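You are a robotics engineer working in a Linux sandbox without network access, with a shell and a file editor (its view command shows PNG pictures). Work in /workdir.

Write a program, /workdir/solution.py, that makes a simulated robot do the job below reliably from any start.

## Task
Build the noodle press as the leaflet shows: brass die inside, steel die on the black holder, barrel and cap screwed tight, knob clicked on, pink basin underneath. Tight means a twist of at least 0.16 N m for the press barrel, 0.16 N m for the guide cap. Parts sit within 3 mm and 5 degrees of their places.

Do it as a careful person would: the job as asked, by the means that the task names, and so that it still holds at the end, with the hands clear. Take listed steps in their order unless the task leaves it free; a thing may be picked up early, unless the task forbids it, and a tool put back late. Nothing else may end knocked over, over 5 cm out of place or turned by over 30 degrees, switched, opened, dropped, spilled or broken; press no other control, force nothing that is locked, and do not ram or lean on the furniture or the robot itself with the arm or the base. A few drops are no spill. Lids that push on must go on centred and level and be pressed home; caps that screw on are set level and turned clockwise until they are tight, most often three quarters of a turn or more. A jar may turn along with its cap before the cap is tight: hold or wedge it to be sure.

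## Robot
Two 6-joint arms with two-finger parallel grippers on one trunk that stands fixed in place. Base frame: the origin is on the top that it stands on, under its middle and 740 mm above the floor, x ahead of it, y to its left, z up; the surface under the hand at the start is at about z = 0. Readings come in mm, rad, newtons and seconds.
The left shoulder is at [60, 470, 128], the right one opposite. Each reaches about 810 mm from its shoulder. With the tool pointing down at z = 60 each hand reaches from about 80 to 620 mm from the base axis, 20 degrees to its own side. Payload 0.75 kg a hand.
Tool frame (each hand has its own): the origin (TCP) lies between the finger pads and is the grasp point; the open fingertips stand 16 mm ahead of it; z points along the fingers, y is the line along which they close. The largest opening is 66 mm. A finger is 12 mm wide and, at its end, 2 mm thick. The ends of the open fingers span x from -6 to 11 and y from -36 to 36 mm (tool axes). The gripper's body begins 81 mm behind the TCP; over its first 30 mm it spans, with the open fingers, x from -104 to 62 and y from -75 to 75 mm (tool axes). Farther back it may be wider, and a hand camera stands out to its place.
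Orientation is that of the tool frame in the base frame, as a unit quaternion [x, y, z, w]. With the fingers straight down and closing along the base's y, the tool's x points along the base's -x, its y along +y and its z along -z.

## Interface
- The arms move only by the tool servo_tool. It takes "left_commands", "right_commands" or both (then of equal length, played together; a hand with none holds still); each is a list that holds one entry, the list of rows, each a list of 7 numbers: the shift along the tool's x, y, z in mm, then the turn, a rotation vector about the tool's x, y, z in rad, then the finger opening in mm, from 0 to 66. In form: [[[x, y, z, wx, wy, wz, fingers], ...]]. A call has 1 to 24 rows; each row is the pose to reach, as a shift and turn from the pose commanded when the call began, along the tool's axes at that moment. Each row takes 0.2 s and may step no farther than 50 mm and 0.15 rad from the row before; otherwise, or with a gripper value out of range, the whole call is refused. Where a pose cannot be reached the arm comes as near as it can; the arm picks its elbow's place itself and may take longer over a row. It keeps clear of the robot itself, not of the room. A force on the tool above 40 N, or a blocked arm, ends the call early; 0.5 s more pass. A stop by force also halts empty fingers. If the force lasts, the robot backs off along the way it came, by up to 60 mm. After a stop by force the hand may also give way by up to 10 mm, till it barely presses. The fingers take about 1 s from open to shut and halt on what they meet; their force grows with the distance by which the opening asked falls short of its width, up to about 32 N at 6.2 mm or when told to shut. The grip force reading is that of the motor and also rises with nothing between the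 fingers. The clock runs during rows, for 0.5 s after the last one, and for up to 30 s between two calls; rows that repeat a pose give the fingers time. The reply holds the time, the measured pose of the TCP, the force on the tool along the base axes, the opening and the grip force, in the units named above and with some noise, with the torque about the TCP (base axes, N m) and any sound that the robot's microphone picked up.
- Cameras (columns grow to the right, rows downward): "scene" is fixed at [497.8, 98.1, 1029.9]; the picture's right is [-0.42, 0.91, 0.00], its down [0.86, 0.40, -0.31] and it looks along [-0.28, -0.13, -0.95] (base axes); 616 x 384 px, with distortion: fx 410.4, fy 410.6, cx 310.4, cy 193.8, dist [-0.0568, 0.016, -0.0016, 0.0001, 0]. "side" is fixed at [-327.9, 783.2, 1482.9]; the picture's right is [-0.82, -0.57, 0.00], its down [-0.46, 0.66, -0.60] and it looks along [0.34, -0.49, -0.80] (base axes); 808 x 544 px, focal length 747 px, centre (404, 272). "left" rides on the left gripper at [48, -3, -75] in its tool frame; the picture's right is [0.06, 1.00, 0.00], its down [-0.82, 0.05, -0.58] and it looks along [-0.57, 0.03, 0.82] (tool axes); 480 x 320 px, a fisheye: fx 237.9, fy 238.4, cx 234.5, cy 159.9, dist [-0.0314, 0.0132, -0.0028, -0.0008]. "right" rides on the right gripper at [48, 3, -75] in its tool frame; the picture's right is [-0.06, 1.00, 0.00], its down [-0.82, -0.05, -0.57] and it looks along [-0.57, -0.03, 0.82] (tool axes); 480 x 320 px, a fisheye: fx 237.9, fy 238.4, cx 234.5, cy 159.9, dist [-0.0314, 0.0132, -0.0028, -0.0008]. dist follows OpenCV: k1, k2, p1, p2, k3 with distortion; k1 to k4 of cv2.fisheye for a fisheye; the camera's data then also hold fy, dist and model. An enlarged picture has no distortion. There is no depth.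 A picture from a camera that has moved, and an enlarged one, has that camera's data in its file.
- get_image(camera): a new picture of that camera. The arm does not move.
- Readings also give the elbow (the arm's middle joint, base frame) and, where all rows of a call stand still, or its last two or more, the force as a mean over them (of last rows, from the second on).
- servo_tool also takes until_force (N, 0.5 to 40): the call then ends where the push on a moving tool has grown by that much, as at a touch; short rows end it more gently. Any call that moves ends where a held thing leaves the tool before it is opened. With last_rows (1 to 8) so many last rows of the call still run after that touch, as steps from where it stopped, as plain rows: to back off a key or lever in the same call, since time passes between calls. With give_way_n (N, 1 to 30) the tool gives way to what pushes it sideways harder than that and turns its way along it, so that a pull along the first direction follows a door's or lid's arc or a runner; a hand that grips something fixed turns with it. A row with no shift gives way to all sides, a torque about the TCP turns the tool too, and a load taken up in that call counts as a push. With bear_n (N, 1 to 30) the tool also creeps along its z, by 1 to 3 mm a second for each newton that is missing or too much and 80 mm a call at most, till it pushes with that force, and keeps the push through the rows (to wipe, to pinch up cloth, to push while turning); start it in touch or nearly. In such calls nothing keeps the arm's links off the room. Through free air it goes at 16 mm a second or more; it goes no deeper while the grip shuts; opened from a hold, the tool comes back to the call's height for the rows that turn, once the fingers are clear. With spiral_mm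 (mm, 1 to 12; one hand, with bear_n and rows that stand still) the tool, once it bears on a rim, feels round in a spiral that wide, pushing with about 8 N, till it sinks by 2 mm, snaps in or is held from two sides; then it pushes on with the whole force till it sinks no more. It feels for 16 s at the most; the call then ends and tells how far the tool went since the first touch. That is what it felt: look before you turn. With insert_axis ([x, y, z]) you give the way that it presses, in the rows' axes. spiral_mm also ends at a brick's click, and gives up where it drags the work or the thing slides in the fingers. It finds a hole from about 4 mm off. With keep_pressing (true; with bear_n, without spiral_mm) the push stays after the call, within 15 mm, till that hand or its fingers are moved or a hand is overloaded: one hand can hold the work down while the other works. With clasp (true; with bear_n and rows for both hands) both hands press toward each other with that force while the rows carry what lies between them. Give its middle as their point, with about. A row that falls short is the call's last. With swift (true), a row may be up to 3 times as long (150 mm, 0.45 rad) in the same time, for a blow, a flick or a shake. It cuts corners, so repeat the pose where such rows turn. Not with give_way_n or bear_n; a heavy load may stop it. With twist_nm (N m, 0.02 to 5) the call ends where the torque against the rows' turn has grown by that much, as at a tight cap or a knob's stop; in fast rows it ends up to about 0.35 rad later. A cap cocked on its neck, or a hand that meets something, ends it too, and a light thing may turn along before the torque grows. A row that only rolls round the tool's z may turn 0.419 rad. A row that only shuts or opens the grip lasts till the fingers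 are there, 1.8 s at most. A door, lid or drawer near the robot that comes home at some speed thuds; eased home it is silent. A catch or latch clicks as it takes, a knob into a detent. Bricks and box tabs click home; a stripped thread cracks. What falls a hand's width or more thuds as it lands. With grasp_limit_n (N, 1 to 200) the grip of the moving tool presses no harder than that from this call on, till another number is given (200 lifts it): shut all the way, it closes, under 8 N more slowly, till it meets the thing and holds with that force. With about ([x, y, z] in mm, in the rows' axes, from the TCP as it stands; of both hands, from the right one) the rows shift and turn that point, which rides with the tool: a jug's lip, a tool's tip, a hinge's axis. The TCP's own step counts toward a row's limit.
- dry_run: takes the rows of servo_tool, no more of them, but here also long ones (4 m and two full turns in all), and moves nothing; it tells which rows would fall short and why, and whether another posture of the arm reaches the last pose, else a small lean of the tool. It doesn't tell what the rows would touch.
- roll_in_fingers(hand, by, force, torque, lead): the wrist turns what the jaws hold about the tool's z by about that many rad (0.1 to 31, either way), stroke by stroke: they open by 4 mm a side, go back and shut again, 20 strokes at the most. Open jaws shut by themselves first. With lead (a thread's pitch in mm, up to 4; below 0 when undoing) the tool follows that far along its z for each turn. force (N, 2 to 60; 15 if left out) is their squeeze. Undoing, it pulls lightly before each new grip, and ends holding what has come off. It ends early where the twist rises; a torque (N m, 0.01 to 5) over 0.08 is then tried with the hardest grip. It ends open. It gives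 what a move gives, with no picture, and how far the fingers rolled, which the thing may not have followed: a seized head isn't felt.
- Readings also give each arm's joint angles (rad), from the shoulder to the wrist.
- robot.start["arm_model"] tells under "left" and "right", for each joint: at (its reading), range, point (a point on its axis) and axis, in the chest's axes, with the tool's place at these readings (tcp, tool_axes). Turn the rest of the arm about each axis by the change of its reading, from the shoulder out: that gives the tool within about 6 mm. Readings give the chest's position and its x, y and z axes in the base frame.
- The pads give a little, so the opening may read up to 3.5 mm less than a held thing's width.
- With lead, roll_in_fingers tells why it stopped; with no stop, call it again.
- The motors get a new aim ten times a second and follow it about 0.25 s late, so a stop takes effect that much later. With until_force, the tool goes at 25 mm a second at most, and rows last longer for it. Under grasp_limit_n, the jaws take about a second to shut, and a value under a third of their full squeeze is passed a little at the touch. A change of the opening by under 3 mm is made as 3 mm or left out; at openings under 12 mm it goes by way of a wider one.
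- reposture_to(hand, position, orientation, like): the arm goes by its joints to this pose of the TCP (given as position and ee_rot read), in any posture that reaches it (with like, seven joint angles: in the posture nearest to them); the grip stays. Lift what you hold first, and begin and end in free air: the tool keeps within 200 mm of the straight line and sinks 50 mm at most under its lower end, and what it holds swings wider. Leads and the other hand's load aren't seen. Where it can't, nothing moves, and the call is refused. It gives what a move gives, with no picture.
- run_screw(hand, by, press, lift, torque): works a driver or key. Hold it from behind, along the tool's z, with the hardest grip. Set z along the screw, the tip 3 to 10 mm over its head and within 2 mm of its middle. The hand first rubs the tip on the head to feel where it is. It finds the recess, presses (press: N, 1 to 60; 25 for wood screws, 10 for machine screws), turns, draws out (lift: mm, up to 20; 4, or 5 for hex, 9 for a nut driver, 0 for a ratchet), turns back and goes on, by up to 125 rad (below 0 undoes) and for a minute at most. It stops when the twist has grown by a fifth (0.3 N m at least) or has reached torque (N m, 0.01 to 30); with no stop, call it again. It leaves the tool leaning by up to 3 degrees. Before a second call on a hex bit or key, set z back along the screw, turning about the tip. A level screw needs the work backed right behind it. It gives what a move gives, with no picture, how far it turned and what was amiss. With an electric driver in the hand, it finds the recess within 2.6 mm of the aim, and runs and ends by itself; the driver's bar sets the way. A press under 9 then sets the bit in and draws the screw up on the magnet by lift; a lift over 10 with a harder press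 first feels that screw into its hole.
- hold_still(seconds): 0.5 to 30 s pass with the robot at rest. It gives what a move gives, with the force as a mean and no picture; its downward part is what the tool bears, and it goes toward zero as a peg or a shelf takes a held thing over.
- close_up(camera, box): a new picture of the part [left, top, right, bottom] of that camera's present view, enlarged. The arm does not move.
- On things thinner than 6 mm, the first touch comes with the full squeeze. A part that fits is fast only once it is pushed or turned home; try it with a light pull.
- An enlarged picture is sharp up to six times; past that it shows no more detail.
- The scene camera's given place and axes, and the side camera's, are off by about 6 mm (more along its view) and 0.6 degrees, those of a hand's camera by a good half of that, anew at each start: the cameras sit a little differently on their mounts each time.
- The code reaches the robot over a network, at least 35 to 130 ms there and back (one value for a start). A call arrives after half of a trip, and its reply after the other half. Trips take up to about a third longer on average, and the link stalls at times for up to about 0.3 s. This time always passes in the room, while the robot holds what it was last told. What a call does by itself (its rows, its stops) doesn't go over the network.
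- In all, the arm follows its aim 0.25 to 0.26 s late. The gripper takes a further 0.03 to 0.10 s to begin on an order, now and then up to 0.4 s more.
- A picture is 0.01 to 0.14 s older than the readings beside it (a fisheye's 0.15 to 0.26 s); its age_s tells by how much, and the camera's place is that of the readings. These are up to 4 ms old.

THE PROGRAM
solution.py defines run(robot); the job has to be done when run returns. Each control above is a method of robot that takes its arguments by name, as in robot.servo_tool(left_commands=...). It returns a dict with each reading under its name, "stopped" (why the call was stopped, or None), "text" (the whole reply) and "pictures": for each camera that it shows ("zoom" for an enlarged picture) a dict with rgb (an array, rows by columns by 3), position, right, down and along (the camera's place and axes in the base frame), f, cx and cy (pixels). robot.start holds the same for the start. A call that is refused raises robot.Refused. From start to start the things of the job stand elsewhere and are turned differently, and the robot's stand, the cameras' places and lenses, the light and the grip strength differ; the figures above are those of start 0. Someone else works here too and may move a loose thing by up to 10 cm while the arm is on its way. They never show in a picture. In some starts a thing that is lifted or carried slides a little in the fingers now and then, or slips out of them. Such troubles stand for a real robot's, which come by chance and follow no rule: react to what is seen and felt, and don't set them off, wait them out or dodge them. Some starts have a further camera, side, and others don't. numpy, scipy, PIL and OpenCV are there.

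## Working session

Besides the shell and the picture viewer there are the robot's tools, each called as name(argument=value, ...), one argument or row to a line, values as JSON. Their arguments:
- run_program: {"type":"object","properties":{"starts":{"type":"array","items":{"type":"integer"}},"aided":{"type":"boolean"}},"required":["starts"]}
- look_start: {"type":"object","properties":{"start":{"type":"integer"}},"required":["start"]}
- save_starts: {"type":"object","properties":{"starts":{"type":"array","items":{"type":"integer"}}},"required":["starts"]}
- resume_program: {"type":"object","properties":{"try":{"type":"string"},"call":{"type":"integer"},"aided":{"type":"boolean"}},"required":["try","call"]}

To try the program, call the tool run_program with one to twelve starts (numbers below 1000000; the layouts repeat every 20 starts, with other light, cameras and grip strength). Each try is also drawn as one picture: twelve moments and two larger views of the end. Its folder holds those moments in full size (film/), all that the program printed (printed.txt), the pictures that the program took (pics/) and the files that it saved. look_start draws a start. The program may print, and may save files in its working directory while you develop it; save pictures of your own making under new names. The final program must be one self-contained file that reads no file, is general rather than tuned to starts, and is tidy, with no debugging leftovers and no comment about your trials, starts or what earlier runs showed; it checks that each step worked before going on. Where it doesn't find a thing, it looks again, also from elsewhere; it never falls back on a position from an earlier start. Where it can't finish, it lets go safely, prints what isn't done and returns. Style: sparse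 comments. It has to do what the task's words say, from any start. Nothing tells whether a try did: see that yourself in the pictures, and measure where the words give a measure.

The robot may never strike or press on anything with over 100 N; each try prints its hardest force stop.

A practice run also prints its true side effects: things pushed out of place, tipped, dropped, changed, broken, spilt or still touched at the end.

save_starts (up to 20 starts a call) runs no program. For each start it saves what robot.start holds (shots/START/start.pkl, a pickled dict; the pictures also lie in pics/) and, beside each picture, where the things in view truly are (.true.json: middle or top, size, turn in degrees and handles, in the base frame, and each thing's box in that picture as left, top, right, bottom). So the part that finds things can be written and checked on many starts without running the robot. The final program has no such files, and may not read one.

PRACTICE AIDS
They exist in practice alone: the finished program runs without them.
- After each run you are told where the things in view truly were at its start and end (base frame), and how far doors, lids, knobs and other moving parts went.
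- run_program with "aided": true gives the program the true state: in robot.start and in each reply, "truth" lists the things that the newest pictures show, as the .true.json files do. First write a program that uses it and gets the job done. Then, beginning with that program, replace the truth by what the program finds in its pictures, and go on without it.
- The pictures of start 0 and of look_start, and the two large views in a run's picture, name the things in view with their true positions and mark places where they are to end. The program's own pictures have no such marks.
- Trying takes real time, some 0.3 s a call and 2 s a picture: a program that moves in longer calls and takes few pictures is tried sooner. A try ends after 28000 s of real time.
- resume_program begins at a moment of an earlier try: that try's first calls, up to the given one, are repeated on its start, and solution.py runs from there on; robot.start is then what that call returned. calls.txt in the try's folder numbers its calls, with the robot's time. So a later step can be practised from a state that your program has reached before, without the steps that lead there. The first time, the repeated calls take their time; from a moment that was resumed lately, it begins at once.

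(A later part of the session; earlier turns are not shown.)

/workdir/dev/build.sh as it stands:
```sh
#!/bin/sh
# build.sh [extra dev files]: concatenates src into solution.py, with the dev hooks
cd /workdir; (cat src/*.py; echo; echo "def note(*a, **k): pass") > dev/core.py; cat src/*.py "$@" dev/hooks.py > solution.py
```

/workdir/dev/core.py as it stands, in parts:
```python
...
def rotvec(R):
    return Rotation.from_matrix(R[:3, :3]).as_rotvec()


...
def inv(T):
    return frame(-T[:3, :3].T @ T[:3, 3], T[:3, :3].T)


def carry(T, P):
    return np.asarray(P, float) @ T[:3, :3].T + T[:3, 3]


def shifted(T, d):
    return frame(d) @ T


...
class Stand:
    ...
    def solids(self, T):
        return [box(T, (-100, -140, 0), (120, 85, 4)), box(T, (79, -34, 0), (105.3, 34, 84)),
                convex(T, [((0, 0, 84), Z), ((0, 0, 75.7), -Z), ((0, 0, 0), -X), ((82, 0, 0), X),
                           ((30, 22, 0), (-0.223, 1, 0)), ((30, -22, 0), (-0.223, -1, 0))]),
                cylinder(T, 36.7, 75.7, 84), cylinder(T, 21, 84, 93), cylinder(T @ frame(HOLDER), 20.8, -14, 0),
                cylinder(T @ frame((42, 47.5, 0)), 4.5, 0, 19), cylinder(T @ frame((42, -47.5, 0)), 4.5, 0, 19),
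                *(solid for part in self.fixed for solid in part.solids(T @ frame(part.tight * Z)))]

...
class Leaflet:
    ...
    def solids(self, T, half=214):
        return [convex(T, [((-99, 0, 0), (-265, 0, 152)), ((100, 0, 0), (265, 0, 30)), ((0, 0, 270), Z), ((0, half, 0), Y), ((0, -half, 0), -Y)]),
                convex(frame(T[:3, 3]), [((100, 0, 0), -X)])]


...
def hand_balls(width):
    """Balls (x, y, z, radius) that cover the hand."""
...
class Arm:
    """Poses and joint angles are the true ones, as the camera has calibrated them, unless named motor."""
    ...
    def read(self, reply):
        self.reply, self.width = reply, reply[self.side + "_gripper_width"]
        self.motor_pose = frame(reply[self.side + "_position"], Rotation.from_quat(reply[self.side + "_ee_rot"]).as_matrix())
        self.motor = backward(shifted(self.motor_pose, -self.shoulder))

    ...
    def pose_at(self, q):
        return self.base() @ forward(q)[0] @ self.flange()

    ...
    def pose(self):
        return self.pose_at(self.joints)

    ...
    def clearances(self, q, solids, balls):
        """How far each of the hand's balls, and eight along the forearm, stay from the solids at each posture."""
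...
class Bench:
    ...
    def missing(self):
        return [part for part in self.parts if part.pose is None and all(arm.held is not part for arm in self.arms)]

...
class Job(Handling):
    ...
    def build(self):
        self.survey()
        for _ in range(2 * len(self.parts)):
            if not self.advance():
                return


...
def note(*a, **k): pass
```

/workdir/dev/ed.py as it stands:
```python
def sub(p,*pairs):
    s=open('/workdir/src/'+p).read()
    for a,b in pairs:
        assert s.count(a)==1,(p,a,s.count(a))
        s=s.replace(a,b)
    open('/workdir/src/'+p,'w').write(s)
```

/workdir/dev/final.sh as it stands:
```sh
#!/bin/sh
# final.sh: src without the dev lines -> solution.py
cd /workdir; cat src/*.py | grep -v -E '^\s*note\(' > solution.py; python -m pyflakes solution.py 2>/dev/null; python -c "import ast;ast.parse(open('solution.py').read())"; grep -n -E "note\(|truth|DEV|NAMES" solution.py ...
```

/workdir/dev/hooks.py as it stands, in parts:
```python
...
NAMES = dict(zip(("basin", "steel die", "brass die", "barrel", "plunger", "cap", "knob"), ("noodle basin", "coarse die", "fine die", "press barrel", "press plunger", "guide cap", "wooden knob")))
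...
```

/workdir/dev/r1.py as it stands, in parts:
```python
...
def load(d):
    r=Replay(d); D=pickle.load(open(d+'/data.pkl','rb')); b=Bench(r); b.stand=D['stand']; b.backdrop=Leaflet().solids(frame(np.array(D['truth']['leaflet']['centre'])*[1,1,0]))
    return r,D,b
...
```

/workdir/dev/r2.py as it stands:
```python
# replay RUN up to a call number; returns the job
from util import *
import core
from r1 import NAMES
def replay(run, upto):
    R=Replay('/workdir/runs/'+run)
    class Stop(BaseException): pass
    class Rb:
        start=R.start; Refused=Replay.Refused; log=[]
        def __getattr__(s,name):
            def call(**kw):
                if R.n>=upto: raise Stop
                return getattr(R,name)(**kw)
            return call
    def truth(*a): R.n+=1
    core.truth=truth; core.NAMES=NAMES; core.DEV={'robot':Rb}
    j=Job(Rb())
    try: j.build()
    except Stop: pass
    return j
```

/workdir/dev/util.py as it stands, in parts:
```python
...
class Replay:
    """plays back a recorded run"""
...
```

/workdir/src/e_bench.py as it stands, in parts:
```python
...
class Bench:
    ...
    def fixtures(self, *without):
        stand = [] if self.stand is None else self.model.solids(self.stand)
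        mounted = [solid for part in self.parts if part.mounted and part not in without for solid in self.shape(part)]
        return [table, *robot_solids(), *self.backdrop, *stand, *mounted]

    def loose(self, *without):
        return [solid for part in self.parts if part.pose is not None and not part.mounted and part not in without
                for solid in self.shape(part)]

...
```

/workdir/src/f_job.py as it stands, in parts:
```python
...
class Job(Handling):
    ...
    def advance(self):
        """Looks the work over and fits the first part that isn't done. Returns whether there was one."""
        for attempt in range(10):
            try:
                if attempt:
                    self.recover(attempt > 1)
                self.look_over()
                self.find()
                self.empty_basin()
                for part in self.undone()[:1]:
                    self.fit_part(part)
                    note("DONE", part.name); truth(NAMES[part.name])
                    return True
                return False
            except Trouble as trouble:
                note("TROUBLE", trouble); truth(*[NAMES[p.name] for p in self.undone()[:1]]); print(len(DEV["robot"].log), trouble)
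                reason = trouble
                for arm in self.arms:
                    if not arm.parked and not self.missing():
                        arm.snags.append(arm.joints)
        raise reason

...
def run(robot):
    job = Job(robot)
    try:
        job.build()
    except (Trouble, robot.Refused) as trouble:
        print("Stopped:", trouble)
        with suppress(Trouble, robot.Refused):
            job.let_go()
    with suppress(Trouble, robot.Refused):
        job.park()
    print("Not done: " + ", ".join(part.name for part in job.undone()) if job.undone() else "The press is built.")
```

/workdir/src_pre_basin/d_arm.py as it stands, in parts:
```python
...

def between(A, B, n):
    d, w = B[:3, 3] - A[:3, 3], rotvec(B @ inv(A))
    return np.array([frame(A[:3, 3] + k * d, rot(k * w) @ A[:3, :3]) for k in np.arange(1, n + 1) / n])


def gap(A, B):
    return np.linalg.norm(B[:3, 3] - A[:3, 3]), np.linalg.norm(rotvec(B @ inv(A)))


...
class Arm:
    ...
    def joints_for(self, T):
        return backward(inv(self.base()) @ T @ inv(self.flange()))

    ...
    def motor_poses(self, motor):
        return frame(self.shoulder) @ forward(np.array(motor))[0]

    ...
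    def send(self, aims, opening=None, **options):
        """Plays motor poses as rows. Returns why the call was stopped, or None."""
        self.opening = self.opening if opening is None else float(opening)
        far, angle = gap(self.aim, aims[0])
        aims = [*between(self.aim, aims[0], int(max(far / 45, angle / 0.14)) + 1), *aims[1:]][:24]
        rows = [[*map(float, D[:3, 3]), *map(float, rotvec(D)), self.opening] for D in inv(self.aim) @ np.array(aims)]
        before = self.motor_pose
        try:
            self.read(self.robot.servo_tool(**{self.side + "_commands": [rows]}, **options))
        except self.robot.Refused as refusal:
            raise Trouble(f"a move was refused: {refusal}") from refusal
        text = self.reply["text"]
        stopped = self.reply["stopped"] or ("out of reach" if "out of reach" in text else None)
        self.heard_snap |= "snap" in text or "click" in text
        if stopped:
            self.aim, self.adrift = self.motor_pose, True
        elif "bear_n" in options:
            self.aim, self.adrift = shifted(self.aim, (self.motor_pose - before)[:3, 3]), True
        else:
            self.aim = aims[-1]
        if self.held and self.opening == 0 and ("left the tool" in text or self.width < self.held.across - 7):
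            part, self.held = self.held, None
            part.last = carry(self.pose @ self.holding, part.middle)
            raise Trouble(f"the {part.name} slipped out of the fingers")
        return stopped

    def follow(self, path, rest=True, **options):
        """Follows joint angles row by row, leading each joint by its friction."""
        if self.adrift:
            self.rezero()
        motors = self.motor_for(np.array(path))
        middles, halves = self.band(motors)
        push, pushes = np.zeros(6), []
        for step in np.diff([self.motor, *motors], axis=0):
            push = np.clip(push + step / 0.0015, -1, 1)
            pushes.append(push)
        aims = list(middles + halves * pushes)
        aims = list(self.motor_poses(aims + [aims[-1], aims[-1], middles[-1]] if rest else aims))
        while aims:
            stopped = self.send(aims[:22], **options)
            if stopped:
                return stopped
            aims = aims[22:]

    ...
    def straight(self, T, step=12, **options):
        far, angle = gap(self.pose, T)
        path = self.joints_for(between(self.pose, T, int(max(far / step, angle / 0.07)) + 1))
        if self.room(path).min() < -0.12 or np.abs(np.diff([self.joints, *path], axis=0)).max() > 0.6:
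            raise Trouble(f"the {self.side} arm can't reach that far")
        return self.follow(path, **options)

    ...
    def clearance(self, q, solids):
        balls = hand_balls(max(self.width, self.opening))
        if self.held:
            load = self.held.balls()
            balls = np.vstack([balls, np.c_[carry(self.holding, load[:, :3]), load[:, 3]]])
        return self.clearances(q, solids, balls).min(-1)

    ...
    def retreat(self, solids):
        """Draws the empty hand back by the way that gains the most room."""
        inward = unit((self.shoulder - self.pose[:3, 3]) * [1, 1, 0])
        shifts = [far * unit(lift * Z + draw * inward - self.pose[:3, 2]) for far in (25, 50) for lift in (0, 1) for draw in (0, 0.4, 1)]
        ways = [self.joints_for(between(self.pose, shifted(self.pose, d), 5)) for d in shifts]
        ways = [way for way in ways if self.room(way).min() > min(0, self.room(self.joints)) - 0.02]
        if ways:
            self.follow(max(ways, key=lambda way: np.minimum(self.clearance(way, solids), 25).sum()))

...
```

```bash
cd /workdir && cat dev/tr.py; python dev/tr.py 056_start339 barrel | tail -8; python dev/tr.py 057_start339 barrel | head -8
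```

```text
# tr.py RUN name : where a thing truly was over the calls (aided runs)
import pickle,sys,numpy as np
C=pickle.load(open(f'/workdir/runs/{sys.argv[1]}/calls.pkl','rb')); last=None
for n,(k,kw,r) in enumerate(C):
    if isinstance(r,dict):
        for t in r.get('truth',[]):
            if sys.argv[2] in t['name'] and (last is None or np.linalg.norm(np.subtract(t['centre'],last))>4):
                last=t['centre']; print(n,last,t['tilt'],'L',r.get('left_position'),'R',r.get('right_position'))
0 [465.0, 286.0, 27.0] 93 L [345.4, 74.1, 247.7] R [303.4, -180.9, 249.8]
172 [436.0, 354.0, 28.0] 93 L [538.7, 415.4, 93.9] R [297.9, -442.8, 299.9]
0 [465.0, 286.0, 27.0] 93 L [345.4, 74.1, 247.7] R [303.4, -180.9, 249.8]
1050 [464.0, 287.0, 78.0] 93 L [468.9, 277.0, 82.1] R [297.9, -440.4, 299.8]
1053 [318.0, 12.0, 278.0] 1 L [310.9, 7.9, 272.9] R [297.9, -440.4, 299.8]
1054 [316.0, 11.0, 161.0] 0 L [306.1, 10.0, 157.1] R [297.9, -440.4, 299.8]
1058 [314.0, 12.0, 153.0] 1 L [304.5, 11.5, 148.6] R [297.9, -440.4, 299.8]
1063 [317.0, 10.0, 134.0] 0 L [306.8, 9.4, 130.4] R [297.9, -440.4, 299.8]
1114 [317.0, 10.0, 129.0] 0 L [321.9, 6.4, 149.1] R [297.9, -440.4, 299.8]
```

```bash
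cd /workdir && cat dev/calls.py | head -20; python - <<'E'
import pickle,numpy as np
C=pickle.load(open('/workdir/runs/056_start339/calls.pkl','rb'))
for n in range(146,176):
    k,kw,r=C[n]
    b=[t['centre'] for t in r.get('truth',[]) if 'barrel' in t['name']]
    print(n,k,[a for a in kw if 'comm' in a] or kw.get('camera'),r.get('t'),r.get('left_position'),r.get('left_wrist_force'),b)
E
```

```text
from util import *
d=sys.argv[1]; c=pickle.load(open(d+'/calls.pkl','rb'))
a,b=(int(sys.argv[2]),int(sys.argv[3])) if len(sys.argv)>3 else (len(c)-int(sys.argv[2]),len(c))
for i in range(a,min(b,len(c))):
    n,kw,r=c[i]
    side='left' if 'left_commands' in kw or kw.get('hand')=='left' else 'right'
    o={k:(np.round(v,2).tolist() if not isinstance(v,str) else v) for k,v in kw.items() if 'commands' not in k}
    if side+'_commands' in kw: rows=kw[side+'_commands'][0]; o['rows']=(len(rows),np.round(rows[-1],2).tolist())
    print(i,n,side[0],o)
    if isinstance(r,str): print('   REFUSED',r); continue
    if side+'_position' in r:
        print('   t',r['t'],r[side+'_position'],'F',r[side+'_wrist_force'],'M',r[side+'_moment'],'w',r[side+'_gripper_width'],r[side+'_finger_force'],*( ['q',r[side+'_joint angles']] if 'q' in sys.argv else []))
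        x=[l for l in r['text'].split('\n') if not l.startswith(('t:','left_','right_','chest','left joints','right joints'))]
        if x or r['stopped']: print('   >>',r['stopped'],'|',' / '.join(x)[:420])
    elif n=='dry_run': print('   ',r['text'][:400])
146 get_image right None None None [[465.0, 286.0, 27.0]]
147 close_up right None None None [[465.0, 286.0, 27.0]]
148 close_up right None None None [[465.0, 286.0, 27.0]]
149 close_up right None None None [[465.0, 286.0, 27.0]]
150 servo_tool ['right_commands'] 184.7 [297.7, 456.6, 295.3] [-1.9, -0.3, -0.4] [[465.0, 286.0, 27.0]]
151 servo_tool ['right_commands'] 186.4 [297.7, 456.6, 295.3] [-0.8, 0.8, -0.4] [[465.0, 286.0, 27.0]]
152 get_image scene None None None [[465.0, 286.0, 27.0]]
153 close_up scene None None None [[465.0, 286.0, 27.0]]
154 close_up scene None None None [[465.0, 286.0, 27.0]]
155 close_up scene None None None [[465.0, 286.0, 27.0]]
156 close_up scene None None None [[465.0, 286.0, 27.0]]
157 close_up scene None None None [[465.0, 286.0, 27.0]]
158 close_up scene None None None [[465.0, 286.0, 27.0]]
159 close_up scene None None None [[465.0, 286.0, 27.0]]
160 get_image side None None None [[465.0, 286.0, 27.0]]
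161 close_up side None None None [[465.0, 286.0, 27.0]]
162 close_up side None None None [[465.0, 286.0, 27.0]]
163 close_up side None None None [[465.0, 286.0, 27.0]]
164 close_up side None None None [[465.0, 286.0, 27.0]]
165 servo_tool ['right_commands'] 195.9 [297.8, 456.5, 295.3] [-1.1, 1.1, 0.0] [[465.0, 286.0, 27.0]]
166 get_image right None None None [[465.0, 286.0, 27.0]]
167 close_up right None None None [[465.0, 286.0, 27.0]]
168 servo_tool ['right_commands'] 202.6 [297.9, 456.4, 295.3] [0.3, 0.3, -0.6] [[465.0, 286.0, 27.0]]
169 servo_tool ['left_commands'] 207.7 [264.6, 41.0, 162.4] [1.3, -3.0, 1.5] [[465.0, 286.0, 27.0]]
170 get_image left None None None [[465.0, 286.0, 27.0]]
171 close_up left None None None [[465.0, 286.0, 27.0]]
172 servo_tool ['left_commands'] 214.8 [538.7, 415.4, 93.9] [1.2, -0.8, -0.6] [[436.0, 354.0, 28.0]]
173 get_image left None None None [[436.0, 354.0, 28.0]]
174 close_up left None None None [[436.0, 354.0, 28.0]]
175 servo_tool ['left_commands'] 220.6 [297.9, 456.2, 294.0] [0.2, -1.4, 0.8] [[436.0, 354.0, 28.0]]
```

```bash
cd /workdir && cat > dev/p12.py <<'E'
import sys
from r2 import *
import core
src=open('/workdir/dev/x15.py').read()
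run,upto=sys.argv[1],int(sys.argv[2])
R=Replay('/workdir/runs/'+run)
class Stop(BaseException): pass
class Rb:
    start=R.start; Refused=Replay.Refused; log=[]
    def __getattr__(s,name):
        def call(**kw):
            if R.n>=upto: raise Stop
            return getattr(R,name)(**kw)
        return call
def truth(*a): R.n+=1
rb=Rb()
core.truth=truth; core.NAMES=NAMES; core.DEV={'robot':rb}
exec(src,core.__dict__)
j=core.Job(rb)
_f=core.Arm.follow; W=[]
def f(s,path,*a,**k): W.append((s,np.array(path),R.n)); return _f(s,path,*a,**k)
core.Arm.follow=f
try: j.build()
except Stop: pass
arm,way,n=W[-1]; b=j.parts[3]
print(n,arm.side,carry(b.pose,b.middle).round(),b.pose[:3,2].round(2))
B=hand_balls(66)
d=arm.clearances(way,b.solids(b.pose),B)
for q,row in zip(way,d):
    T=arm.pose_at(q); k=row.argmin(); print(T[:3,3].round(),T[:3,2].round(2),row[k].round(),B[k].round() if k<len(B) else k-len(B))
E
python dev/p12.py 056_start339 171 2>&1 | tail -30
```

```text
fell [-34.  -5.  17.] 180
0 spilt steel die
171 left [469. 284.  27.] [ 0.24 -0.97 -0.06]
[278.  43. 167.] [ 0.05 -0.48 -0.88] 220.0 [ 17.  52. -22.   4.]
[298.  54. 164.] [ 0.08 -0.47 -0.88] 201.0 [13. 42.  0.  2.]
[323.  68. 159.] [ 0.12 -0.46 -0.88] 176.0 [10. 35. 16.  1.]
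[347.  84. 155.] [ 0.15 -0.44 -0.88] 152.0 [10. 35. 16.  1.]
[369. 101. 151.] [ 0.19 -0.43 -0.88] 130.0 [10. 35. 16.  1.]
[391. 120. 146.] [ 0.22 -0.41 -0.88] 110.0 [10. 35. 16.  1.]
[412. 139. 142.] [ 0.26 -0.39 -0.89] 92.0 [10. 35. 16.  1.]
[431. 160. 138.] [ 0.29 -0.36 -0.89] 78.0 [10. 35. 16.  1.]
[449. 183. 134.] [ 0.31 -0.34 -0.89] 68.0 [10. 35. 16.  1.]
[466. 206. 130.] [ 0.34 -0.31 -0.89] 62.0 [10. 33. 16.  1.]
[481. 230. 125.] [ 0.37 -0.29 -0.89] 60.0 [10. 33. 16.  1.]
[495. 255. 122.] [ 0.39 -0.26 -0.89] 53.0 [ 10. -33.  16.   1.]
[507. 281. 118.] [ 0.41 -0.22 -0.88] 49.0 [ 10. -35.  16.   1.]
[518. 307. 114.] [ 0.43 -0.19 -0.88] 49.0 [ 10. -35.  16.   1.]
[527. 334. 110.] [ 0.44 -0.16 -0.88] 50.0 [ 10. -35.  16.   1.]
[534. 362. 106.] [ 0.46 -0.13 -0.88] 57.0 [ 11. -39.   8.   2.]
[540. 390. 102.] [ 0.47 -0.09 -0.88] 63.0 [ 15. -46. -10.   3.]
[544. 413.  99.] [ 0.47 -0.06 -0.88] 67.0 [ 15. -46. -10.   3.]
[545. 424.  98.] [ 0.48 -0.05 -0.88] 69.0 [ 17. -52. -22.   4.]
```

```bash
cd /workdir && cat > /tmp/e1.py <<'E'
import sys; sys.path.insert(0,'dev')
from ed import sub
sub('d_arm.py',
('''        far, angle = gap(self.aim, aims[0])
        aims = [*between(self.aim, aims[0], int(max(far / 45, angle / 0.14)) + 1), *aims[1:]][:24]
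''',''),
('''        aims = list(self.motor_poses(aims + [aims[-1], aims[-1], middles[-1]] if rest else aims))
''','''        aims = self.motor_poses(aims + [aims[-1], aims[-1], middles[-1]] if rest else aims)
        aims = [T for A, B in zip([self.aim, *aims], aims) for T in between(A, B, 47, 0.14)]
'''),
('''def between(A, B, n):
    d, w = B[:3, 3] - A[:3, 3], rotvec(B @ inv(A))
''','''def between(A, B, step, turn):
    """Even steps from one pose to another, none longer than step or turning by more than turn."""
    d, w = B[:3, 3] - A[:3, 3], rotvec(B @ inv(A))
    n = int(max(np.linalg.norm(d) / step, np.linalg.norm(w) / turn)) + 1
'''),
('''        far, angle = gap(self.pose, T)
        path = self.joints_for(between(self.pose, T, int(max(far / step, angle / 0.07)) + 1))
''','''        path = self.joints_for(between(self.pose, T, step, 0.07))
'''),
("between(self.pose, shifted(self.pose, d), 5))","between(self.pose, shifted(self.pose, d), np.linalg.norm(d) / 4.5, 1))"))
sub('f_job.py',
("            except Trouble as trouble:\n                note(\"TROUBLE\"","            except (Trouble, ValueError) as trouble:\n                note(\"TROUBLE\""),
("""                reason = trouble
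""","""                reason = trouble
                if any(part.vain_searches > 3 for part in self.missing()):
                    break
"""))
E
python /tmp/e1.py && grep -n "between(" src/*.py && grep -n "self.send(\|arm.send(" src/*.py
```

```text
src/d_arm.py:43:def between(A, B, step, turn):
src/d_arm.py:266:        aims = [T for A, B in zip([self.aim, *aims], aims) for T in between(A, B, 47, 0.14)]
src/d_arm.py:287:        path = self.joints_for(between(self.pose, T, step, 0.07))
src/d_arm.py:377:        ways = [self.joints_for(between(self.pose, shifted(self.pose, d), np.linalg.norm(d) / 4.5, 1)) for d in shifts]
src/d_arm.py:268:            stopped = self.send(aims[:22], **options)
src/d_arm.py:299:        return self.send([self.aim] * rows, bear_n=force, insert_axis=[*map(float, -self.pose[2, :3])], **options)
src/d_arm.py:321:        self.send([self.aim] * 2, opening, **options)
src/f_job.py:445:            arm.send([turned(arm.aim, -0.045 * Z, axis)] * 2)
```

```bash
cd /workdir && cat > /tmp/e1.py <<'E'
import sys; sys.path.insert(0,'dev')
from ed import sub
sub('d_arm.py',("between(self.pose, shifted(self.pose, d), np.linalg.norm(d) / 4.5, 1))","between(self.pose, shifted(self.pose, d), 8, 1))"),
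("np.minimum(self.clearance(way, solids), 25).sum()))","np.minimum(self.clearance(way, solids), 25).mean()))"))
sub('f_job.py',("    except (Trouble, robot.Refused) as trouble:\n        print(\"Stopped:\", trouble)","    except Exception as trouble:\n        print(\"Stopped:\", trouble)"))
E
python /tmp/e1.py && sh dev/build.sh
```

```text
(no output)
```

run_program(
  starts=[340,341,342,343,344,345,346,347,348,349,350,351],
)

```text
start 340: the program ran to its end; ended at 710 s after 546 calls; force stops 0; side effects: none; picture: runs/058_start340/film.png
truly, at the start (base frame, mm): noodle basin middle [194.0, 246.0, 24.0], turned -32.0 degrees; fine die middle [108.0, -89.0, 8.0], turned -36.0 degrees; coarse die middle [309.0, -384.0, 8.0], turned 93.0 degrees; press plunger middle [37.0, -164.0, 63.0], turned 88.0 degrees; press barrel middle [363.0, 224.0, 27.0], turned 172.0 degrees; guide cap middle [256.0, -160.0, 11.0], turned 75.0 degrees; wooden knob middle [528.0, -245.0, 18.0], turned 95.0 degrees; leaflet middle [561.0, 34.0, 133.0], turned -95.0 degrees
truly, at the end (base frame, mm): noodle basin middle [317.0, 61.0, 28.0], turned -33.0 degrees; fine die middle [317.0, 60.0, 96.0], turned -99.0 degrees; coarse die middle [352.0, -47.0, 21.0], turned 160.0 degrees; press plunger middle [318.0, 60.0, 166.0], turned 7.0 degrees; press barrel middle [317.0, 60.0, 128.0], turned 50.0 degrees; guide cap middle [317.0, 60.0, 168.0], turned -65.0 degrees; wooden knob middle [318.0, 60.0, 230.0], turned 93.0 degrees
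129 the steel die is not where it should be
The press is built.

start 341: the program ran to its end; ended at 744 s after 578 calls; force stops 0; side effects: none; picture: runs/058_start341/film.png
truly, at the start (base frame, mm): noodle basin middle [68.0, 272.0, 24.0], turned -120.0 degrees; fine die middle [98.0, -94.0, 8.0], turned 2.0 degrees; coarse die middle [17.0, -91.0, 8.0], turned 76.0 degrees; press plunger middle [0.0, -189.0, 63.0], turned -154.0 degrees; press barrel middle [255.0, 270.0, 27.0], turned -169.0 degrees; guide cap middle [349.0, -258.0, 11.0], turned -105.0 degrees; wooden knob middle [227.0, -138.0, 18.0], turned 18.0 degrees; leaflet middle [431.0, 60.0, 133.0], turned -90.0 degrees
truly, at the end (base frame, mm): noodle basin middle [167.0, 60.0, 28.0], turned -66.0 degrees; fine die middle [167.0, 60.0, 96.0], turned 50.0 degrees; coarse die middle [203.0, -48.0, 21.0], turned 55.0 degrees; press plunger middle [168.0, 60.0, 166.0], turned -163.0 degrees; press barrel middle [167.0, 60.0, 128.0], turned 43.0 degrees; guide cap middle [167.0, 60.0, 168.0], turned -99.0 degrees; wooden knob middle [168.0, 60.0, 230.0], turned 29.0 degrees
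The press is built.

start 342: the program ran to its end; ended at 690 s after 567 calls; force stops 0; side effects: none; picture: runs/058_start342/film.png
truly, at the start (base frame, mm): noodle basin middle [166.0, 277.0, 24.0], turned 54.0 degrees; fine die middle [237.0, -256.0, 8.0], turned -46.0 degrees; coarse die middle [195.0, -329.0, 8.0], turned 96.0 degrees; press plunger middle [395.0, -408.0, 63.0], turned -138.0 degrees; press barrel middle [355.0, 160.0, 27.0], turned -172.0 degrees; guide cap middle [361.0, -208.0, 11.0], turned -104.0 degrees; wooden knob middle [186.0, -160.0, 18.0], turned 131.0 degrees; leaflet middle [531.0, 10.0, 133.0], turned -90.0 degrees
truly, at the end (base frame, mm): noodle basin middle [267.0, 10.0, 28.0], turned 68.0 degrees; coarse die middle [302.0, -98.0, 21.0], turned 160.0 degrees; press plunger middle [268.0, 10.0, 166.0], turned -37.0 degrees; press barrel middle [267.0, 10.0, 128.0], turned 39.0 degrees; guide cap middle [267.0, 10.0, 168.0], turned 39.0 degrees; wooden knob middle [268.0, 10.0, 230.0], turned 120.0 degrees
167 the brass die is not where it should be
The press is built.

start 343: the program ran to its end; ended at 699 s after 563 calls; force stops 0; side effects: none; picture: runs/058_start343/film.png
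truly, at the start (base frame, mm): noodle basin middle [257.0, 274.0, 24.0], turned -112.0 degrees; fine die middle [447.0, -363.0, 8.0], turned -8.0 degrees; coarse die middle [202.0, -220.0, 8.0], turned 125.0 degrees; press plunger middle [529.0, -301.0, 63.0], turned -102.0 degrees; press barrel middle [532.0, 310.0, 27.0], turned 44.0 degrees; guide cap middle [451.0, -181.0, 11.0], turned -101.0 degrees; wooden knob middle [286.0, -318.0, 18.0], turned -149.0 degrees; leaflet middle [613.0, 20.0, 133.0], turned -89.0 degrees
truly, at the end (base frame, mm): noodle basin middle [367.0, 9.0, 28.0], turned -125.0 degrees; fine die middle [367.0, 9.0, 96.0], turned 50.0 degrees; coarse die middle [403.0, -98.0, 21.0], turned 130.0 degrees; press plunger middle [367.0, 10.0, 166.0], turned -50.0 degrees; press barrel middle [367.0, 10.0, 128.0], turned 57.0 degrees; guide cap middle [367.0, 10.0, 168.0], turned -101.0 degrees; wooden knob middle [367.0, 10.0, 230.0], turned -171.0 degrees
The press is built.

start 344: the program ran to its end; ended at 683 s after 533 calls; force stops 0; side effects: none; picture: runs/058_start344/film.png
truly, at the start (base frame, mm): noodle basin middle [314.0, 367.0, 24.0], turned 6.0 degrees; fine die middle [516.0, -264.0, 8.0], turned 95.0 degrees; coarse die middle [365.0, -159.0, 8.0], turned -118.0 degrees; press plunger middle [212.0, -371.0, 63.0], turned 83.0 degrees; press barrel middle [205.0, 166.0, 27.0], turned -1.0 degrees; guide cap middle [368.0, -259.0, 11.0], turned -41.0 degrees; wooden knob middle [146.0, -261.0, 18.0], turned -63.0 degrees; leaflet middle [573.0, -4.0, 133.0], turned -93.0 degrees
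truly, at the end (base frame, mm): noodle basin middle [316.0, 9.0, 28.0], turned -4.0 degrees; coarse die middle [353.0, -97.0, 21.0], turned -81.0 degrees; press plunger middle [318.0, 10.0, 166.0], turned -115.0 degrees; press barrel middle [317.0, 10.0, 128.0], turned 40.0 degrees; guide cap middle [317.0, 10.0, 168.0], turned 155.0 degrees; wooden knob middle [318.0, 10.0, 230.0], turned -142.0 degrees
65 the basin is not where it should be
The press is built.

start 345: the program ran to its end; ended at 760 s after 581 calls; force stops 0; side effects: none; picture: runs/058_start345/film.png
truly, at the start (base frame, mm): noodle basin middle [1.0, 266.0, 24.0], turned -147.0 degrees; fine die middle [173.0, -392.0, 8.0], turned -178.0 degrees; coarse die middle [107.0, -188.0, 8.0], turned 178.0 degrees; press plunger middle [350.0, -274.0, 63.0], turned -6.0 degrees; press barrel middle [300.0, 342.0, 27.0], turned 145.0 degrees; guide cap middle [217.0, -282.0, 11.0], turned 105.0 degrees; wooden knob middle [126.0, -314.0, 18.0], turned -72.0 degrees; leaflet middle [479.0, 91.0, 133.0], turned -90.0 degrees
truly, at the end (base frame, mm): noodle basin middle [217.0, 11.0, 28.0], turned -77.0 degrees; fine die middle [216.0, 10.0, 96.0], turned 139.0 degrees; coarse die middle [252.0, -97.0, 21.0], turned 120.0 degrees; press plunger middle [217.0, 11.0, 166.0], turned 92.0 degrees; press barrel middle [217.0, 10.0, 128.0], turned 49.0 degrees; guide cap middle [217.0, 10.0, 168.0], turned 119.0 degrees; wooden knob middle [217.0, 11.0, 230.0], turned -118.0 degrees
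129 the basin doesn't sit right
528 the knob slipped out of the fingers
The press is built.

start 346: the program ran to its end; ended at 771 s after 584 calls; force stops 0; side effects: none; picture: runs/058_start346/film.png
truly, at the start (base frame, mm): noodle basin middle [226.0, 213.0, 24.0], turned 59.0 degrees; fine die middle [570.0, -356.0, 8.0], turned -123.0 degrees; coarse die middle [419.0, -193.0, 8.0], turned 26.0 degrees; press plunger middle [105.0, -122.0, 63.0], turned 72.0 degrees; press barrel middle [424.0, 185.0, 27.0], turned 96.0 degrees; guide cap middle [370.0, -308.0, 11.0], turned 167.0 degrees; wooden knob middle [379.0, -432.0, 18.0], turned -27.0 degrees; leaflet middle [610.0, -42.0, 133.0], turned -87.0 degrees
truly, at the end (base frame, mm): noodle basin middle [367.0, 10.0, 28.0], turned 57.0 degrees; fine die middle [367.0, 9.0, 96.0], turned 160.0 degrees; coarse die middle [403.0, -99.0, 21.0], turned 80.0 degrees; press plunger middle [367.0, 11.0, 166.0], turned -16.0 degrees; press barrel middle [367.0, 10.0, 128.0], turned 42.0 degrees; guide cap middle [367.0, 10.0, 168.0], turned 95.0 degrees; wooden knob middle [367.0, 11.0, 230.0], turned 63.0 degrees
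The press is built.

start 347: the program ran to its end; ended at 835 s after 606 calls; force stops 0; side effects: none; picture: runs/058_start347/film.png
truly, at the start (base frame, mm): noodle basin middle [124.0, 254.0, 24.0], turned -155.0 degrees; fine die middle [266.0, -282.0, 8.0], turned -153.0 degrees; coarse die middle [281.0, -207.0, 8.0], turned -124.0 degrees; press plunger middle [244.0, -424.0, 63.0], turned 75.0 degrees; press barrel middle [297.0, 237.0, 27.0], turned 83.0 degrees; guide cap middle [-27.0, -192.0, 11.0], turned -117.0 degrees; wooden knob middle [458.0, -292.0, 18.0], turned 67.0 degrees; leaflet middle [483.0, 33.0, 133.0], turned -91.0 degrees
truly, at the end (base frame, mm): noodle basin middle [217.0, 10.0, 28.0], turned -139.0 degrees; fine die middle [217.0, 9.0, 96.0], turned -57.0 degrees; coarse die middle [252.0, -98.0, 21.0], turned 40.0 degrees; press plunger middle [218.0, 11.0, 166.0], turned 136.0 degrees; press barrel middle [217.0, 10.0, 128.0], turned 10.0 degrees; guide cap middle [217.0, 10.0, 168.0], turned -180.0 degrees; wooden knob middle [218.0, 11.0, 230.0], turned 177.0 degrees
146 the steel die slipped out of the fingers
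165 the steel die is not where it should be
The press is built.

start 348: the program ran to its end; ended at 796 s after 635 calls; force stops 0; side effects: none; picture: runs/058_start348/film.png
truly, at the start (base frame, mm): noodle basin middle [174.0, 69.0, 24.0], turned 169.0 degrees; fine die middle [236.0, -198.0, 8.0], turned 80.0 degrees; coarse die middle [402.0, -275.0, 8.0], turned -23.0 degrees; press plunger middle [511.0, -259.0, 63.0], turned -11.0 degrees; press barrel middle [387.0, 205.0, 27.0], turned 139.0 degrees; guide cap middle [389.0, -184.0, 11.0], turned 20.0 degrees; wooden knob middle [620.0, -215.0, 18.0], turned 138.0 degrees; leaflet middle [625.0, 109.0, 133.0], turned -88.0 degrees
truly, at the end (base frame, mm): noodle basin middle [366.0, 11.0, 28.0], turned -165.0 degrees; coarse die middle [402.0, -97.0, 21.0], turned 30.0 degrees; press plunger middle [368.0, 10.0, 166.0], turned 20.0 degrees; press barrel middle [367.0, 10.0, 128.0], turned 34.0 degrees; guide cap middle [367.0, 10.0, 168.0], turned -116.0 degrees; wooden knob middle [368.0, 10.0, 230.0], turned -180.0 degrees
The press is built.

start 349: the program ran to its end; ended at 769 s after 576 calls; force stops 0; side effects: none; picture: runs/058_start349/film.png
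truly, at the start (base frame, mm): noodle basin middle [205.0, 264.0, 24.0], turned -132.0 degrees; fine die middle [314.0, -407.0, 8.0], turned 92.0 degrees; coarse die middle [290.0, -319.0, 8.0], turned 160.0 degrees; press plunger middle [356.0, -263.0, 63.0], turned 83.0 degrees; press barrel middle [390.0, 123.0, 27.0], turned -86.0 degrees; guide cap middle [406.0, -388.0, 11.0], turned -45.0 degrees; wooden knob middle [14.0, -226.0, 18.0], turned -167.0 degrees; leaflet middle [584.0, 1.0, 133.0], turned -90.0 degrees
truly, at the end (base frame, mm): noodle basin middle [317.0, -40.0, 28.0], turned -139.0 degrees; fine die middle [316.0, -40.0, 96.0], turned 160.0 degrees; coarse die middle [353.0, -148.0, 21.0], turned -100.0 degrees; press plunger middle [317.0, -40.0, 166.0], turned 113.0 degrees; press barrel middle [317.0, -40.0, 128.0], turned 49.0 degrees; guide cap middle [317.0, -40.0, 168.0], turned -52.0 degrees; wooden knob middle [317.0, -40.0, 230.0], turned 93.0 degrees
216 the barrel slipped out of the fingers
247 the barrel slipped out of the fingers
The press is built.

start 350: the program ran to its end; ended at 749 s after 581 calls; force stops 0; side effects: none; picture: runs/058_start350/film.png
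truly, at the start (base frame, mm): noodle basin middle [103.0, 213.0, 24.0], turned -13.0 degrees; fine die middle [254.0, -162.0, 8.0], turned -7.0 degrees; coarse die middle [362.0, -215.0, 8.0], turned -155.0 degrees; press plunger middle [329.0, -297.0, 63.0], turned 49.0 degrees; press barrel middle [302.0, 331.0, 27.0], turned -160.0 degrees; guide cap middle [173.0, -222.0, 11.0], turned 142.0 degrees; wooden knob middle [227.0, -350.0, 18.0], turned 125.0 degrees; leaflet middle [481.0, 60.0, 133.0], turned -90.0 degrees
truly, at the end (base frame, mm): noodle basin middle [217.0, 60.0, 28.0], turned 6.0 degrees; coarse die middle [252.0, -48.0, 21.0], turned -150.0 degrees; press plunger middle [218.0, 61.0, 166.0], turned 117.0 degrees; press barrel middle [217.0, 60.0, 128.0], turned 49.0 degrees; guide cap middle [217.0, 60.0, 168.0], turned -165.0 degrees; wooden knob middle [218.0, 61.0, 230.0], turned 97.0 degrees
133 the steel die slipped out of the fingers
387 the cap slipped out of the fingers
The press is built.

start 351: the program ran to its end; ended at 671 s after 536 calls; force stops 0; side effects: none; picture: runs/058_start351/film.png
truly, at the start (base frame, mm): noodle basin middle [125.0, 164.0, 24.0], turned -48.0 degrees; fine die middle [251.0, -144.0, 8.0], turned -72.0 degrees; coarse die middle [77.0, -129.0, 8.0], turned 152.0 degrees; press plunger middle [199.0, -238.0, 63.0], turned 178.0 degrees; press barrel middle [396.0, 190.0, 27.0], turned -49.0 degrees; guide cap middle [492.0, -213.0, 11.0], turned 20.0 degrees; wooden knob middle [287.0, -279.0, 18.0], turned 0.0 degrees; leaflet middle [578.0, 59.0, 133.0], turned -91.0 degrees
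truly, at the end (base frame, mm): noodle basin middle [318.0, 61.0, 28.0], turned -10.0 degrees; fine die middle [317.0, 61.0, 96.0], turned -60.0 degrees; coarse die middle [353.0, -48.0, 21.0], turned 60.0 degrees; press plunger middle [317.0, 59.0, 166.0], turned -179.0 degrees; press barrel middle [317.0, 60.0, 128.0], turned 66.0 degrees; guide cap middle [317.0, 60.0, 168.0], turned -10.0 degrees; wooden knob middle [317.0, 59.0, 230.0], turned -80.0 degrees
The press is built.
```

```bash
cd /workdir; cat dev/tw.py; for s in 340 341 342 343 344 345 346 347 348 349 350 351; do echo -n "$s: "; grep -E "tighten|screwed" runs/058_start$s/log.txt | awk '$2=="tighten"{printf "%s ",$3} $2=="screwed"{printf "[%s t%s dz%s] | ",$3,$4,$5}'; grep -c snap runs/058_start$s/log.txt; done
```

```text
import glob,sys,re
for d in sorted(sum((glob.glob(f'runs/{a}_start*') for a in sys.argv[1:]),[])):
    row=''
    for l in open(d+'/log.txt'):
        w=l.split()
        if w[1]=='strokes': row+=f' || {w[2][0]}{float(w[3]):.0f}:'
        if w[1]=='stroke': row+=' '+w[5][1:].replace('0.','.')+('' if 'None' in l else '!') if w[5][0]!='-' else ' '+w[5]
        if w[1]=='tighten': row+=' t'+w[2][1:]
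        if w[1]=='screwed': row+=f' => {w[2][0]} {w[3]} {w[4]}'
    print(d[5:].replace('_start',' '),row)
340: 1.07 [True t3.03 dz0.96] | 1.00 [True t3.01 dz-0.15] | 1
341: 0.85 [True t3.02 dz1.42] | 0.45 0.61 [True t3.01 dz0.33] | 1
342: 0.43 0.65 [True t3.01 dz1.17] | 1.00 [True t3.15 dz1.15] | 1
343: 0.85 [True t3.04 dz0.44] | 0.39 0.58 [True t3.02 dz3.61] | 1
344: 0.65 [True t2.99 dz2.02] | 0.88 [True t3.07 dz0.15] | 1
345: 0.78 [True t3.03 dz0.62] | 0.60 [True t3.10 dz-0.21] | 1
346: 0.40 0.69 [True t3.02 dz1.24] | 0.45 0.58 [True t3.00 dz0.65] | 1
347: 0.42 0.58 [True t3.01 dz1.24] | 0.97 [True t3.00 dz0.46] | 1
348: 0.91 [True t3.05 dz1.32] | 1.07 [True t3.13 dz2.26] | 1
349: 0.74 [True t3.03 dz1.09] | 1.17 [True t3.15 dz0.09] | 1
350: 1.01 [True t3.03 dz1.19] | 0.68 [True t3.04 dz0.52] | 1
351: 1.01 [True t2.99 dz0.66] | 0.94 [True t3.03 dz0.25] | 1
```

View /workdir/runs/058_start347/film.png

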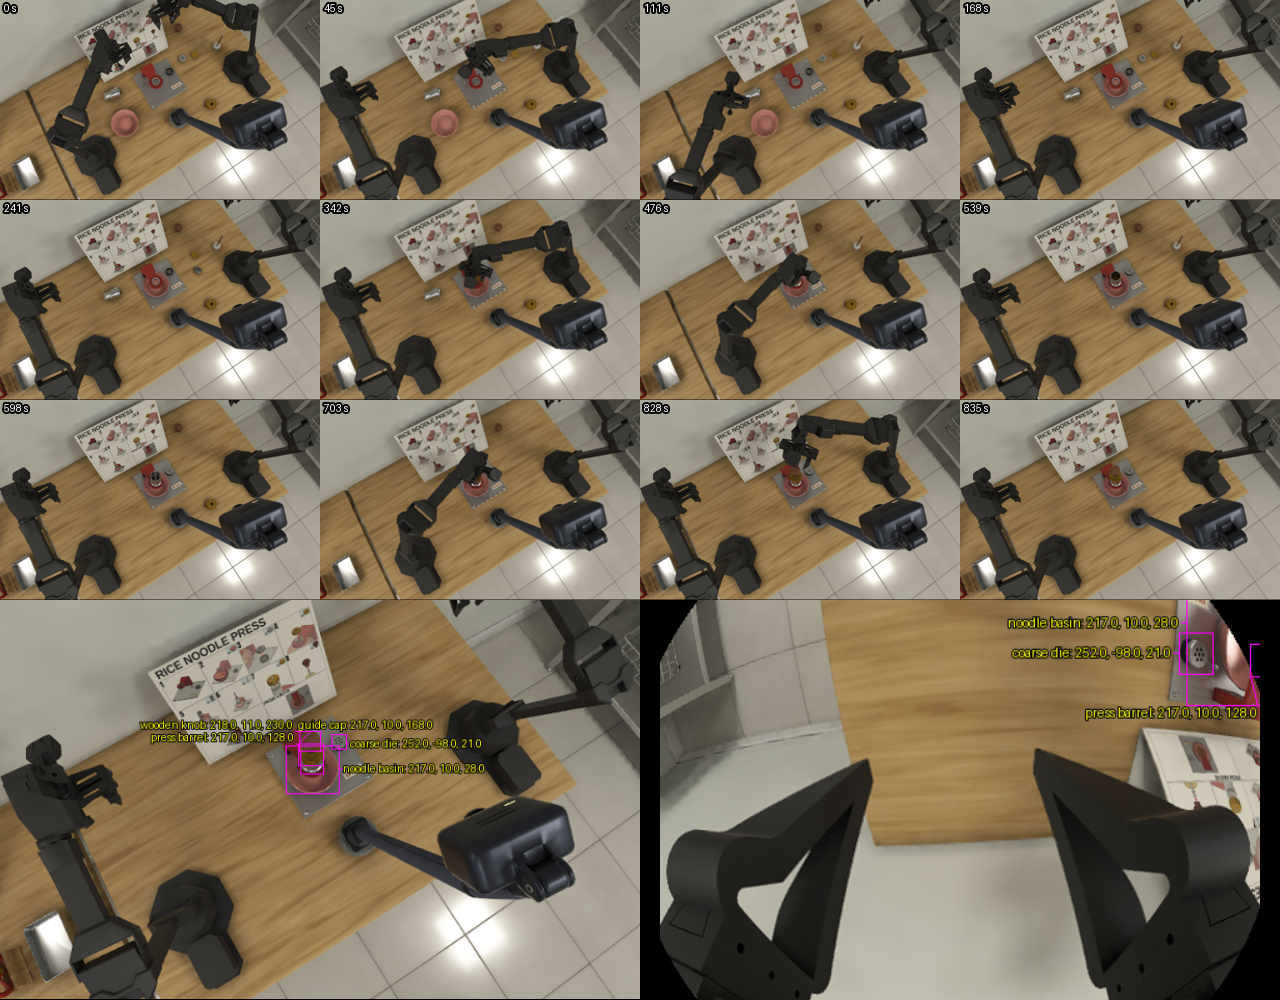

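```bash
cd /workdir && grep -l -i crack runs/05[2-8]_start*/log.txt | head; sh dev/final.sh && python - <<'E'
import ast,sys
src=open('/workdir/solution.py').read(); t=ast.parse(src)
names={n.id for n in ast.walk(t) if isinstance(n,ast.Name) and isinstance(n.ctx,ast.Load)}|{n.attr for n in ast.walk(t) if isinstance(n,ast.Attribute) and isinstance(n.ctx,ast.Load)}
for n in ast.walk(t):
    if isinstance(n,(ast.FunctionDef,ast.ClassDef)) and n.name not in names and not n.name.startswith('__'): print('unused def',n.name)
    if isinstance(n,ast.Attribute) and isinstance(n.ctx,ast.Store) and n.attr not in names: print('unused attr',n.attr,n.lineno)
    if isinstance(n,ast.FunctionDef):
        loads={m.id for m in ast.walk(n) if isinstance(m,ast.Name) and isinstance(m.ctx,ast.Load)}
        for m in ast.walk(n):
            if isinstance(m,ast.Name) and isinstance(m.ctx,ast.Store) and m.id not in loads and m.id!='_': print('unused local',n.name,m.id)
        for a in n.args.args:
            if a.arg not in loads and a.arg!='self': print('unused arg',n.name,a.arg)
for n in t.body:
    if isinstance(n,(ast.Assign,)):
        for m in ast.walk(n.targets[0]):
            if isinstance(m,ast.Name) and m.id not in names: print('unused global',m.id)
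    if isinstance(n,ast.ClassDef):
        for b in n.body:
            if isinstance(b,ast.Assign):
                for m in ast.walk(b.targets[0]):
                    if isinstance(m,ast.Name) and m.id not in names: print('unused class attr',n.name,m.id)
print(max(map(len,src.split('\n'))), sum(len(l)>150 for l in src.split('\n')))
E
grep -n "without=\|without)" solution.py | head -20
```

```text
2066 solution.py
unused def run
unused arg edges eye
unused arg edges eye
unused arg solids T
153 3
1205:    def fixtures(self, *without):
1210:    def loose(self, *without):
1214:    def solids(self, arm, *without):
1218:        return [*self.fixtures(*without), *self.loose(*without), *unsure, self.other(arm).solid()]
1220:    def screens(self, view, *without):
1223:        return [*self.fixtures(*without)[1:], *self.loose(*without),
1535:    def rate(self, arm, part, stages, width, spare=1.0, without=()):
1544:            fixed, loose = (arm.clearances(q[ok], solids, balls).min(1) for solids in (self.fixtures(part), self.loose(part, *without)))
1564:    def near(self, T, far, *without):
```

```bash
cd /workdir && grep -n "without=\|self.solids(arm, " src/*.py; cat > /tmp/e1.py <<'E'
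import sys; sys.path.insert(0,'dev')
from ed import sub
sub('f_job.py',("spare=1.0, without=()):","spare=1.0):"),("self.loose(part, *without)))","self.loose(part)))"))
sub('e_bench.py',("def solids(self, arm, *without):","def solids(self, arm):"),("[*self.fixtures(*without), *self.loose(*without), *unsure,","[*self.fixtures(), *self.loose(), *unsure,"))
E
python /tmp/e1.py; for f in src/*.py; do echo "$f: first='$(head -c 20 $f | tr '\n' '~')' last='$(tail -c 20 $f | tr '\n' '~')'"; done; sh dev/final.sh; awk 'length>145{print FILENAME": "FNR": "length}' solution.py; grep -n -B3 "^# ------" solution.py | head -40
```

```text
src/f_job.py:32:    def rate(self, arm, part, stages, width, spare=1.0, without=()):
src/a_geom.py: first='"""Builds the rice n' last='e]).min(1) < margin~'
src/b_view.py: first='# ------------------' last='(1))), information)~'
src/c_models.py: first='# ------------------' last='   return P[..., 2]~'
src/c_parts.py: first='~~# ----------------' last='oot[2] < 35 else []~'
src/d_arm.py: first='# ------------------' last='0] if len(q) else q~'
src/e_bench.py: first='~~# ----------------' last='- floor) < 7 else T~'
src/f_job.py: first='~~# ----------------' last='e press is built.")~'
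2066 solution.py
solution.py: 478: 147
solution.py: 505: 146
solution.py: 641: 151
solution.py: 828: 153
solution.py: 1124: 148
solution.py: 1385: 146
solution.py: 1489: 151
17-    """A step did not go as planned."""
18-
19-
20:# ---------------------------------------------------------------- geometry
--
133-    way = eye - P
134-    steps = np.minimum(1.5 + 400 * np.linspace(0, 1, 56) ** 1.8, np.linalg.norm(way, axis=1, keepdims=True) - 15)
135-    return distance(solids, P[:, None] + unit(way)[:, None] * steps[..., None]).min(1) < margin
136:# ---------------------------------------------------------------- pictures
--
450-        T = shifted(turned(T, axes @ x[3:], pivot), axes @ x[:3])
451-    matches = (np.sqrt(strength) * (np.abs(offsets - (J @ x)[:, None]) < near[:, None])).max(1)
452-    return Fit(T, float(np.average(matches, weights=1 / (cdist(uv, uv) < 1.6 * near).sum(1))), information)
453:# ---------------------------------------------------------------- models
--
537-    return P[..., 2]
538-
539-
540:# ---------------------------------------------------------------- parts
--
767-        low = np.array([min(foot[0], -16) if abs(foot[1]) < 20 else foot[0], foot[1], 10])
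768-        outside = [120 * heading(a) + 10 * Z for a in np.arange(100, 251, 15) * DEG]
769-        return [[low, P, P + 70 * Z] for P in outside] if np.hypot(*foot[:2]) < 115 and foot[2] < 35 else []
770:# ---------------------------------------------------------------- arms
--
1157-        return q[self.clearance(q, solids) > 20] if len(q) else q
1158-
1159-
1160:# ---------------------------------------------------------------- the bench
--
1503-        return shifted(T, (floor - part.lowest(T)) * Z) if abs(part.lowest(T) - floor) < 7 else T
1504-
1505-
1506:# ---------------------------------------------------------------- handling
--
1675-        part.pose = self.grounded(part, part.pose)
1676-
1677-
1678:# ---------------------------------------------------------------- the job
```

```bash
cd /workdir && for f in b_view c_models d_arm; do printf '\n\n' | cat - src/$f.py > /tmp/t && cp /tmp/t src/$f.py; done; sh dev/final.sh; awk 'length>140{print FNR": "$0}' solution.py
```

```text
2072 solution.py
216: COLOURS = {"wood": (0, 0), "brass": (0.04, 0.42), "steel": (-0.17, -0.3), "walnut": (0.14, -0.08), "pink": (0.19, -0.3), "red": (0.62, -0.3)}
482:             arm += [line((82, 33.5 * s, 84), (30, 22 * s, 84), (-0.2, s, 0), RED, 5), line((82, 33.5 * s, 84), (105, 33.5 * s, 84), s * Y, RED, 5)]
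509:         return [convex(T, [((-99, 0, 0), (-265, 0, 152)), ((100, 0, 0), (265, 0, 30)), ((0, 0, 270), Z), ((0, half, 0), Y), ((0, -half, 0), -Y)]),
551:     point pad takes it, leaning by steepest at most when setting it on. seat: its foot in the stand's frame. gates: heights over the seat where
645:         return [(frame(self.shifting[abs(lean) > 90] * Z - R @ (self.pad + 3 * np.sin(2 * lean * DEG) * X), R), 0.3 * (lean < 0)) for R, lean in turns]
834:         balls += [(x, s * (width / 2 + y), z, 1 + k / 14) for s in (1, -1) for x in (-1.2 - 0.36 * k, 4, 9.6 + 0.2 * k) for y in (0.1 * k, 2 + 0.44 * k)]
919:         centres = carry(self.base(), np.vstack([np.linspace(0 * Z, elbow, 6), np.linspace(elbow, wrist, 7), np.linspace(wrist, T[:3, 3], 4)]))
1130:             wanted = np.minimum(25, np.minimum(ends[0] + 0.3 * np.linalg.norm(P - P[0], axis=1), ends[1] + 0.3 * np.linalg.norm(P - P[-1], axis=1)))
1222:         unsure = [cylinder(ORIGIN, 2000, 0, 130) if part.last is None else cylinder(frame(part.last * [1, 1, 0]), 170, 0, max(part.height, 60))
1286:             apart = np.linalg.norm((postures[:, None] - done) * [3, 2, 2, 1.5, 1.5, 0.7], axis=2).min(1) if done else -np.abs(postures[:, 5])
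1309:             score += (np.tanh(contrast(view.sample(a) - view.sample(b), E[:, 9:]) / 0.2) * view.inside(a) * view.inside(b)).mean(1) / len(views)
1316:         others = [solid for part in self.parts if part.pose is not None and part not in self.model.fixed for solid in part.solids(part.pose)]
1391:         seen = best_fit([part.locate(zoom, turned(seat, 0.35 * way, middle), [8, 8, 6, 0.15, 0.15, 0.15], 12, others) for way in circle_of(6, 1)])
1489:         hinted = ((min(tilts, key=lambda degrees: abs(degrees * DEG - tilt(T))), slide(view, Outline(part), T, others, 22)[0]) for T in hints)
1495:             fits.append(Fit(T, share - (0.1 if part.last is None else 0.02) * (degrees != tilts[0]) - 0.03 * (degrees not in part.tilts), information))
1694:                 cost = self.rate(arm, part, [tools, backed(tools, 25), *(shifted(tools, step) for step in steps)], part.across + 12, **options)
1745:                 choices += [(cost - min(room[-1], 40) / 40, arm, tool, way) for cost, arm, tool in self.rakes(part, way) if np.isfinite(cost)]
1775:             moved = (self.shift(other, [T for T in self.rests(other) if gap(T, crowded)[0] > 230]) for other in self.near(crowded, 220, part))
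```

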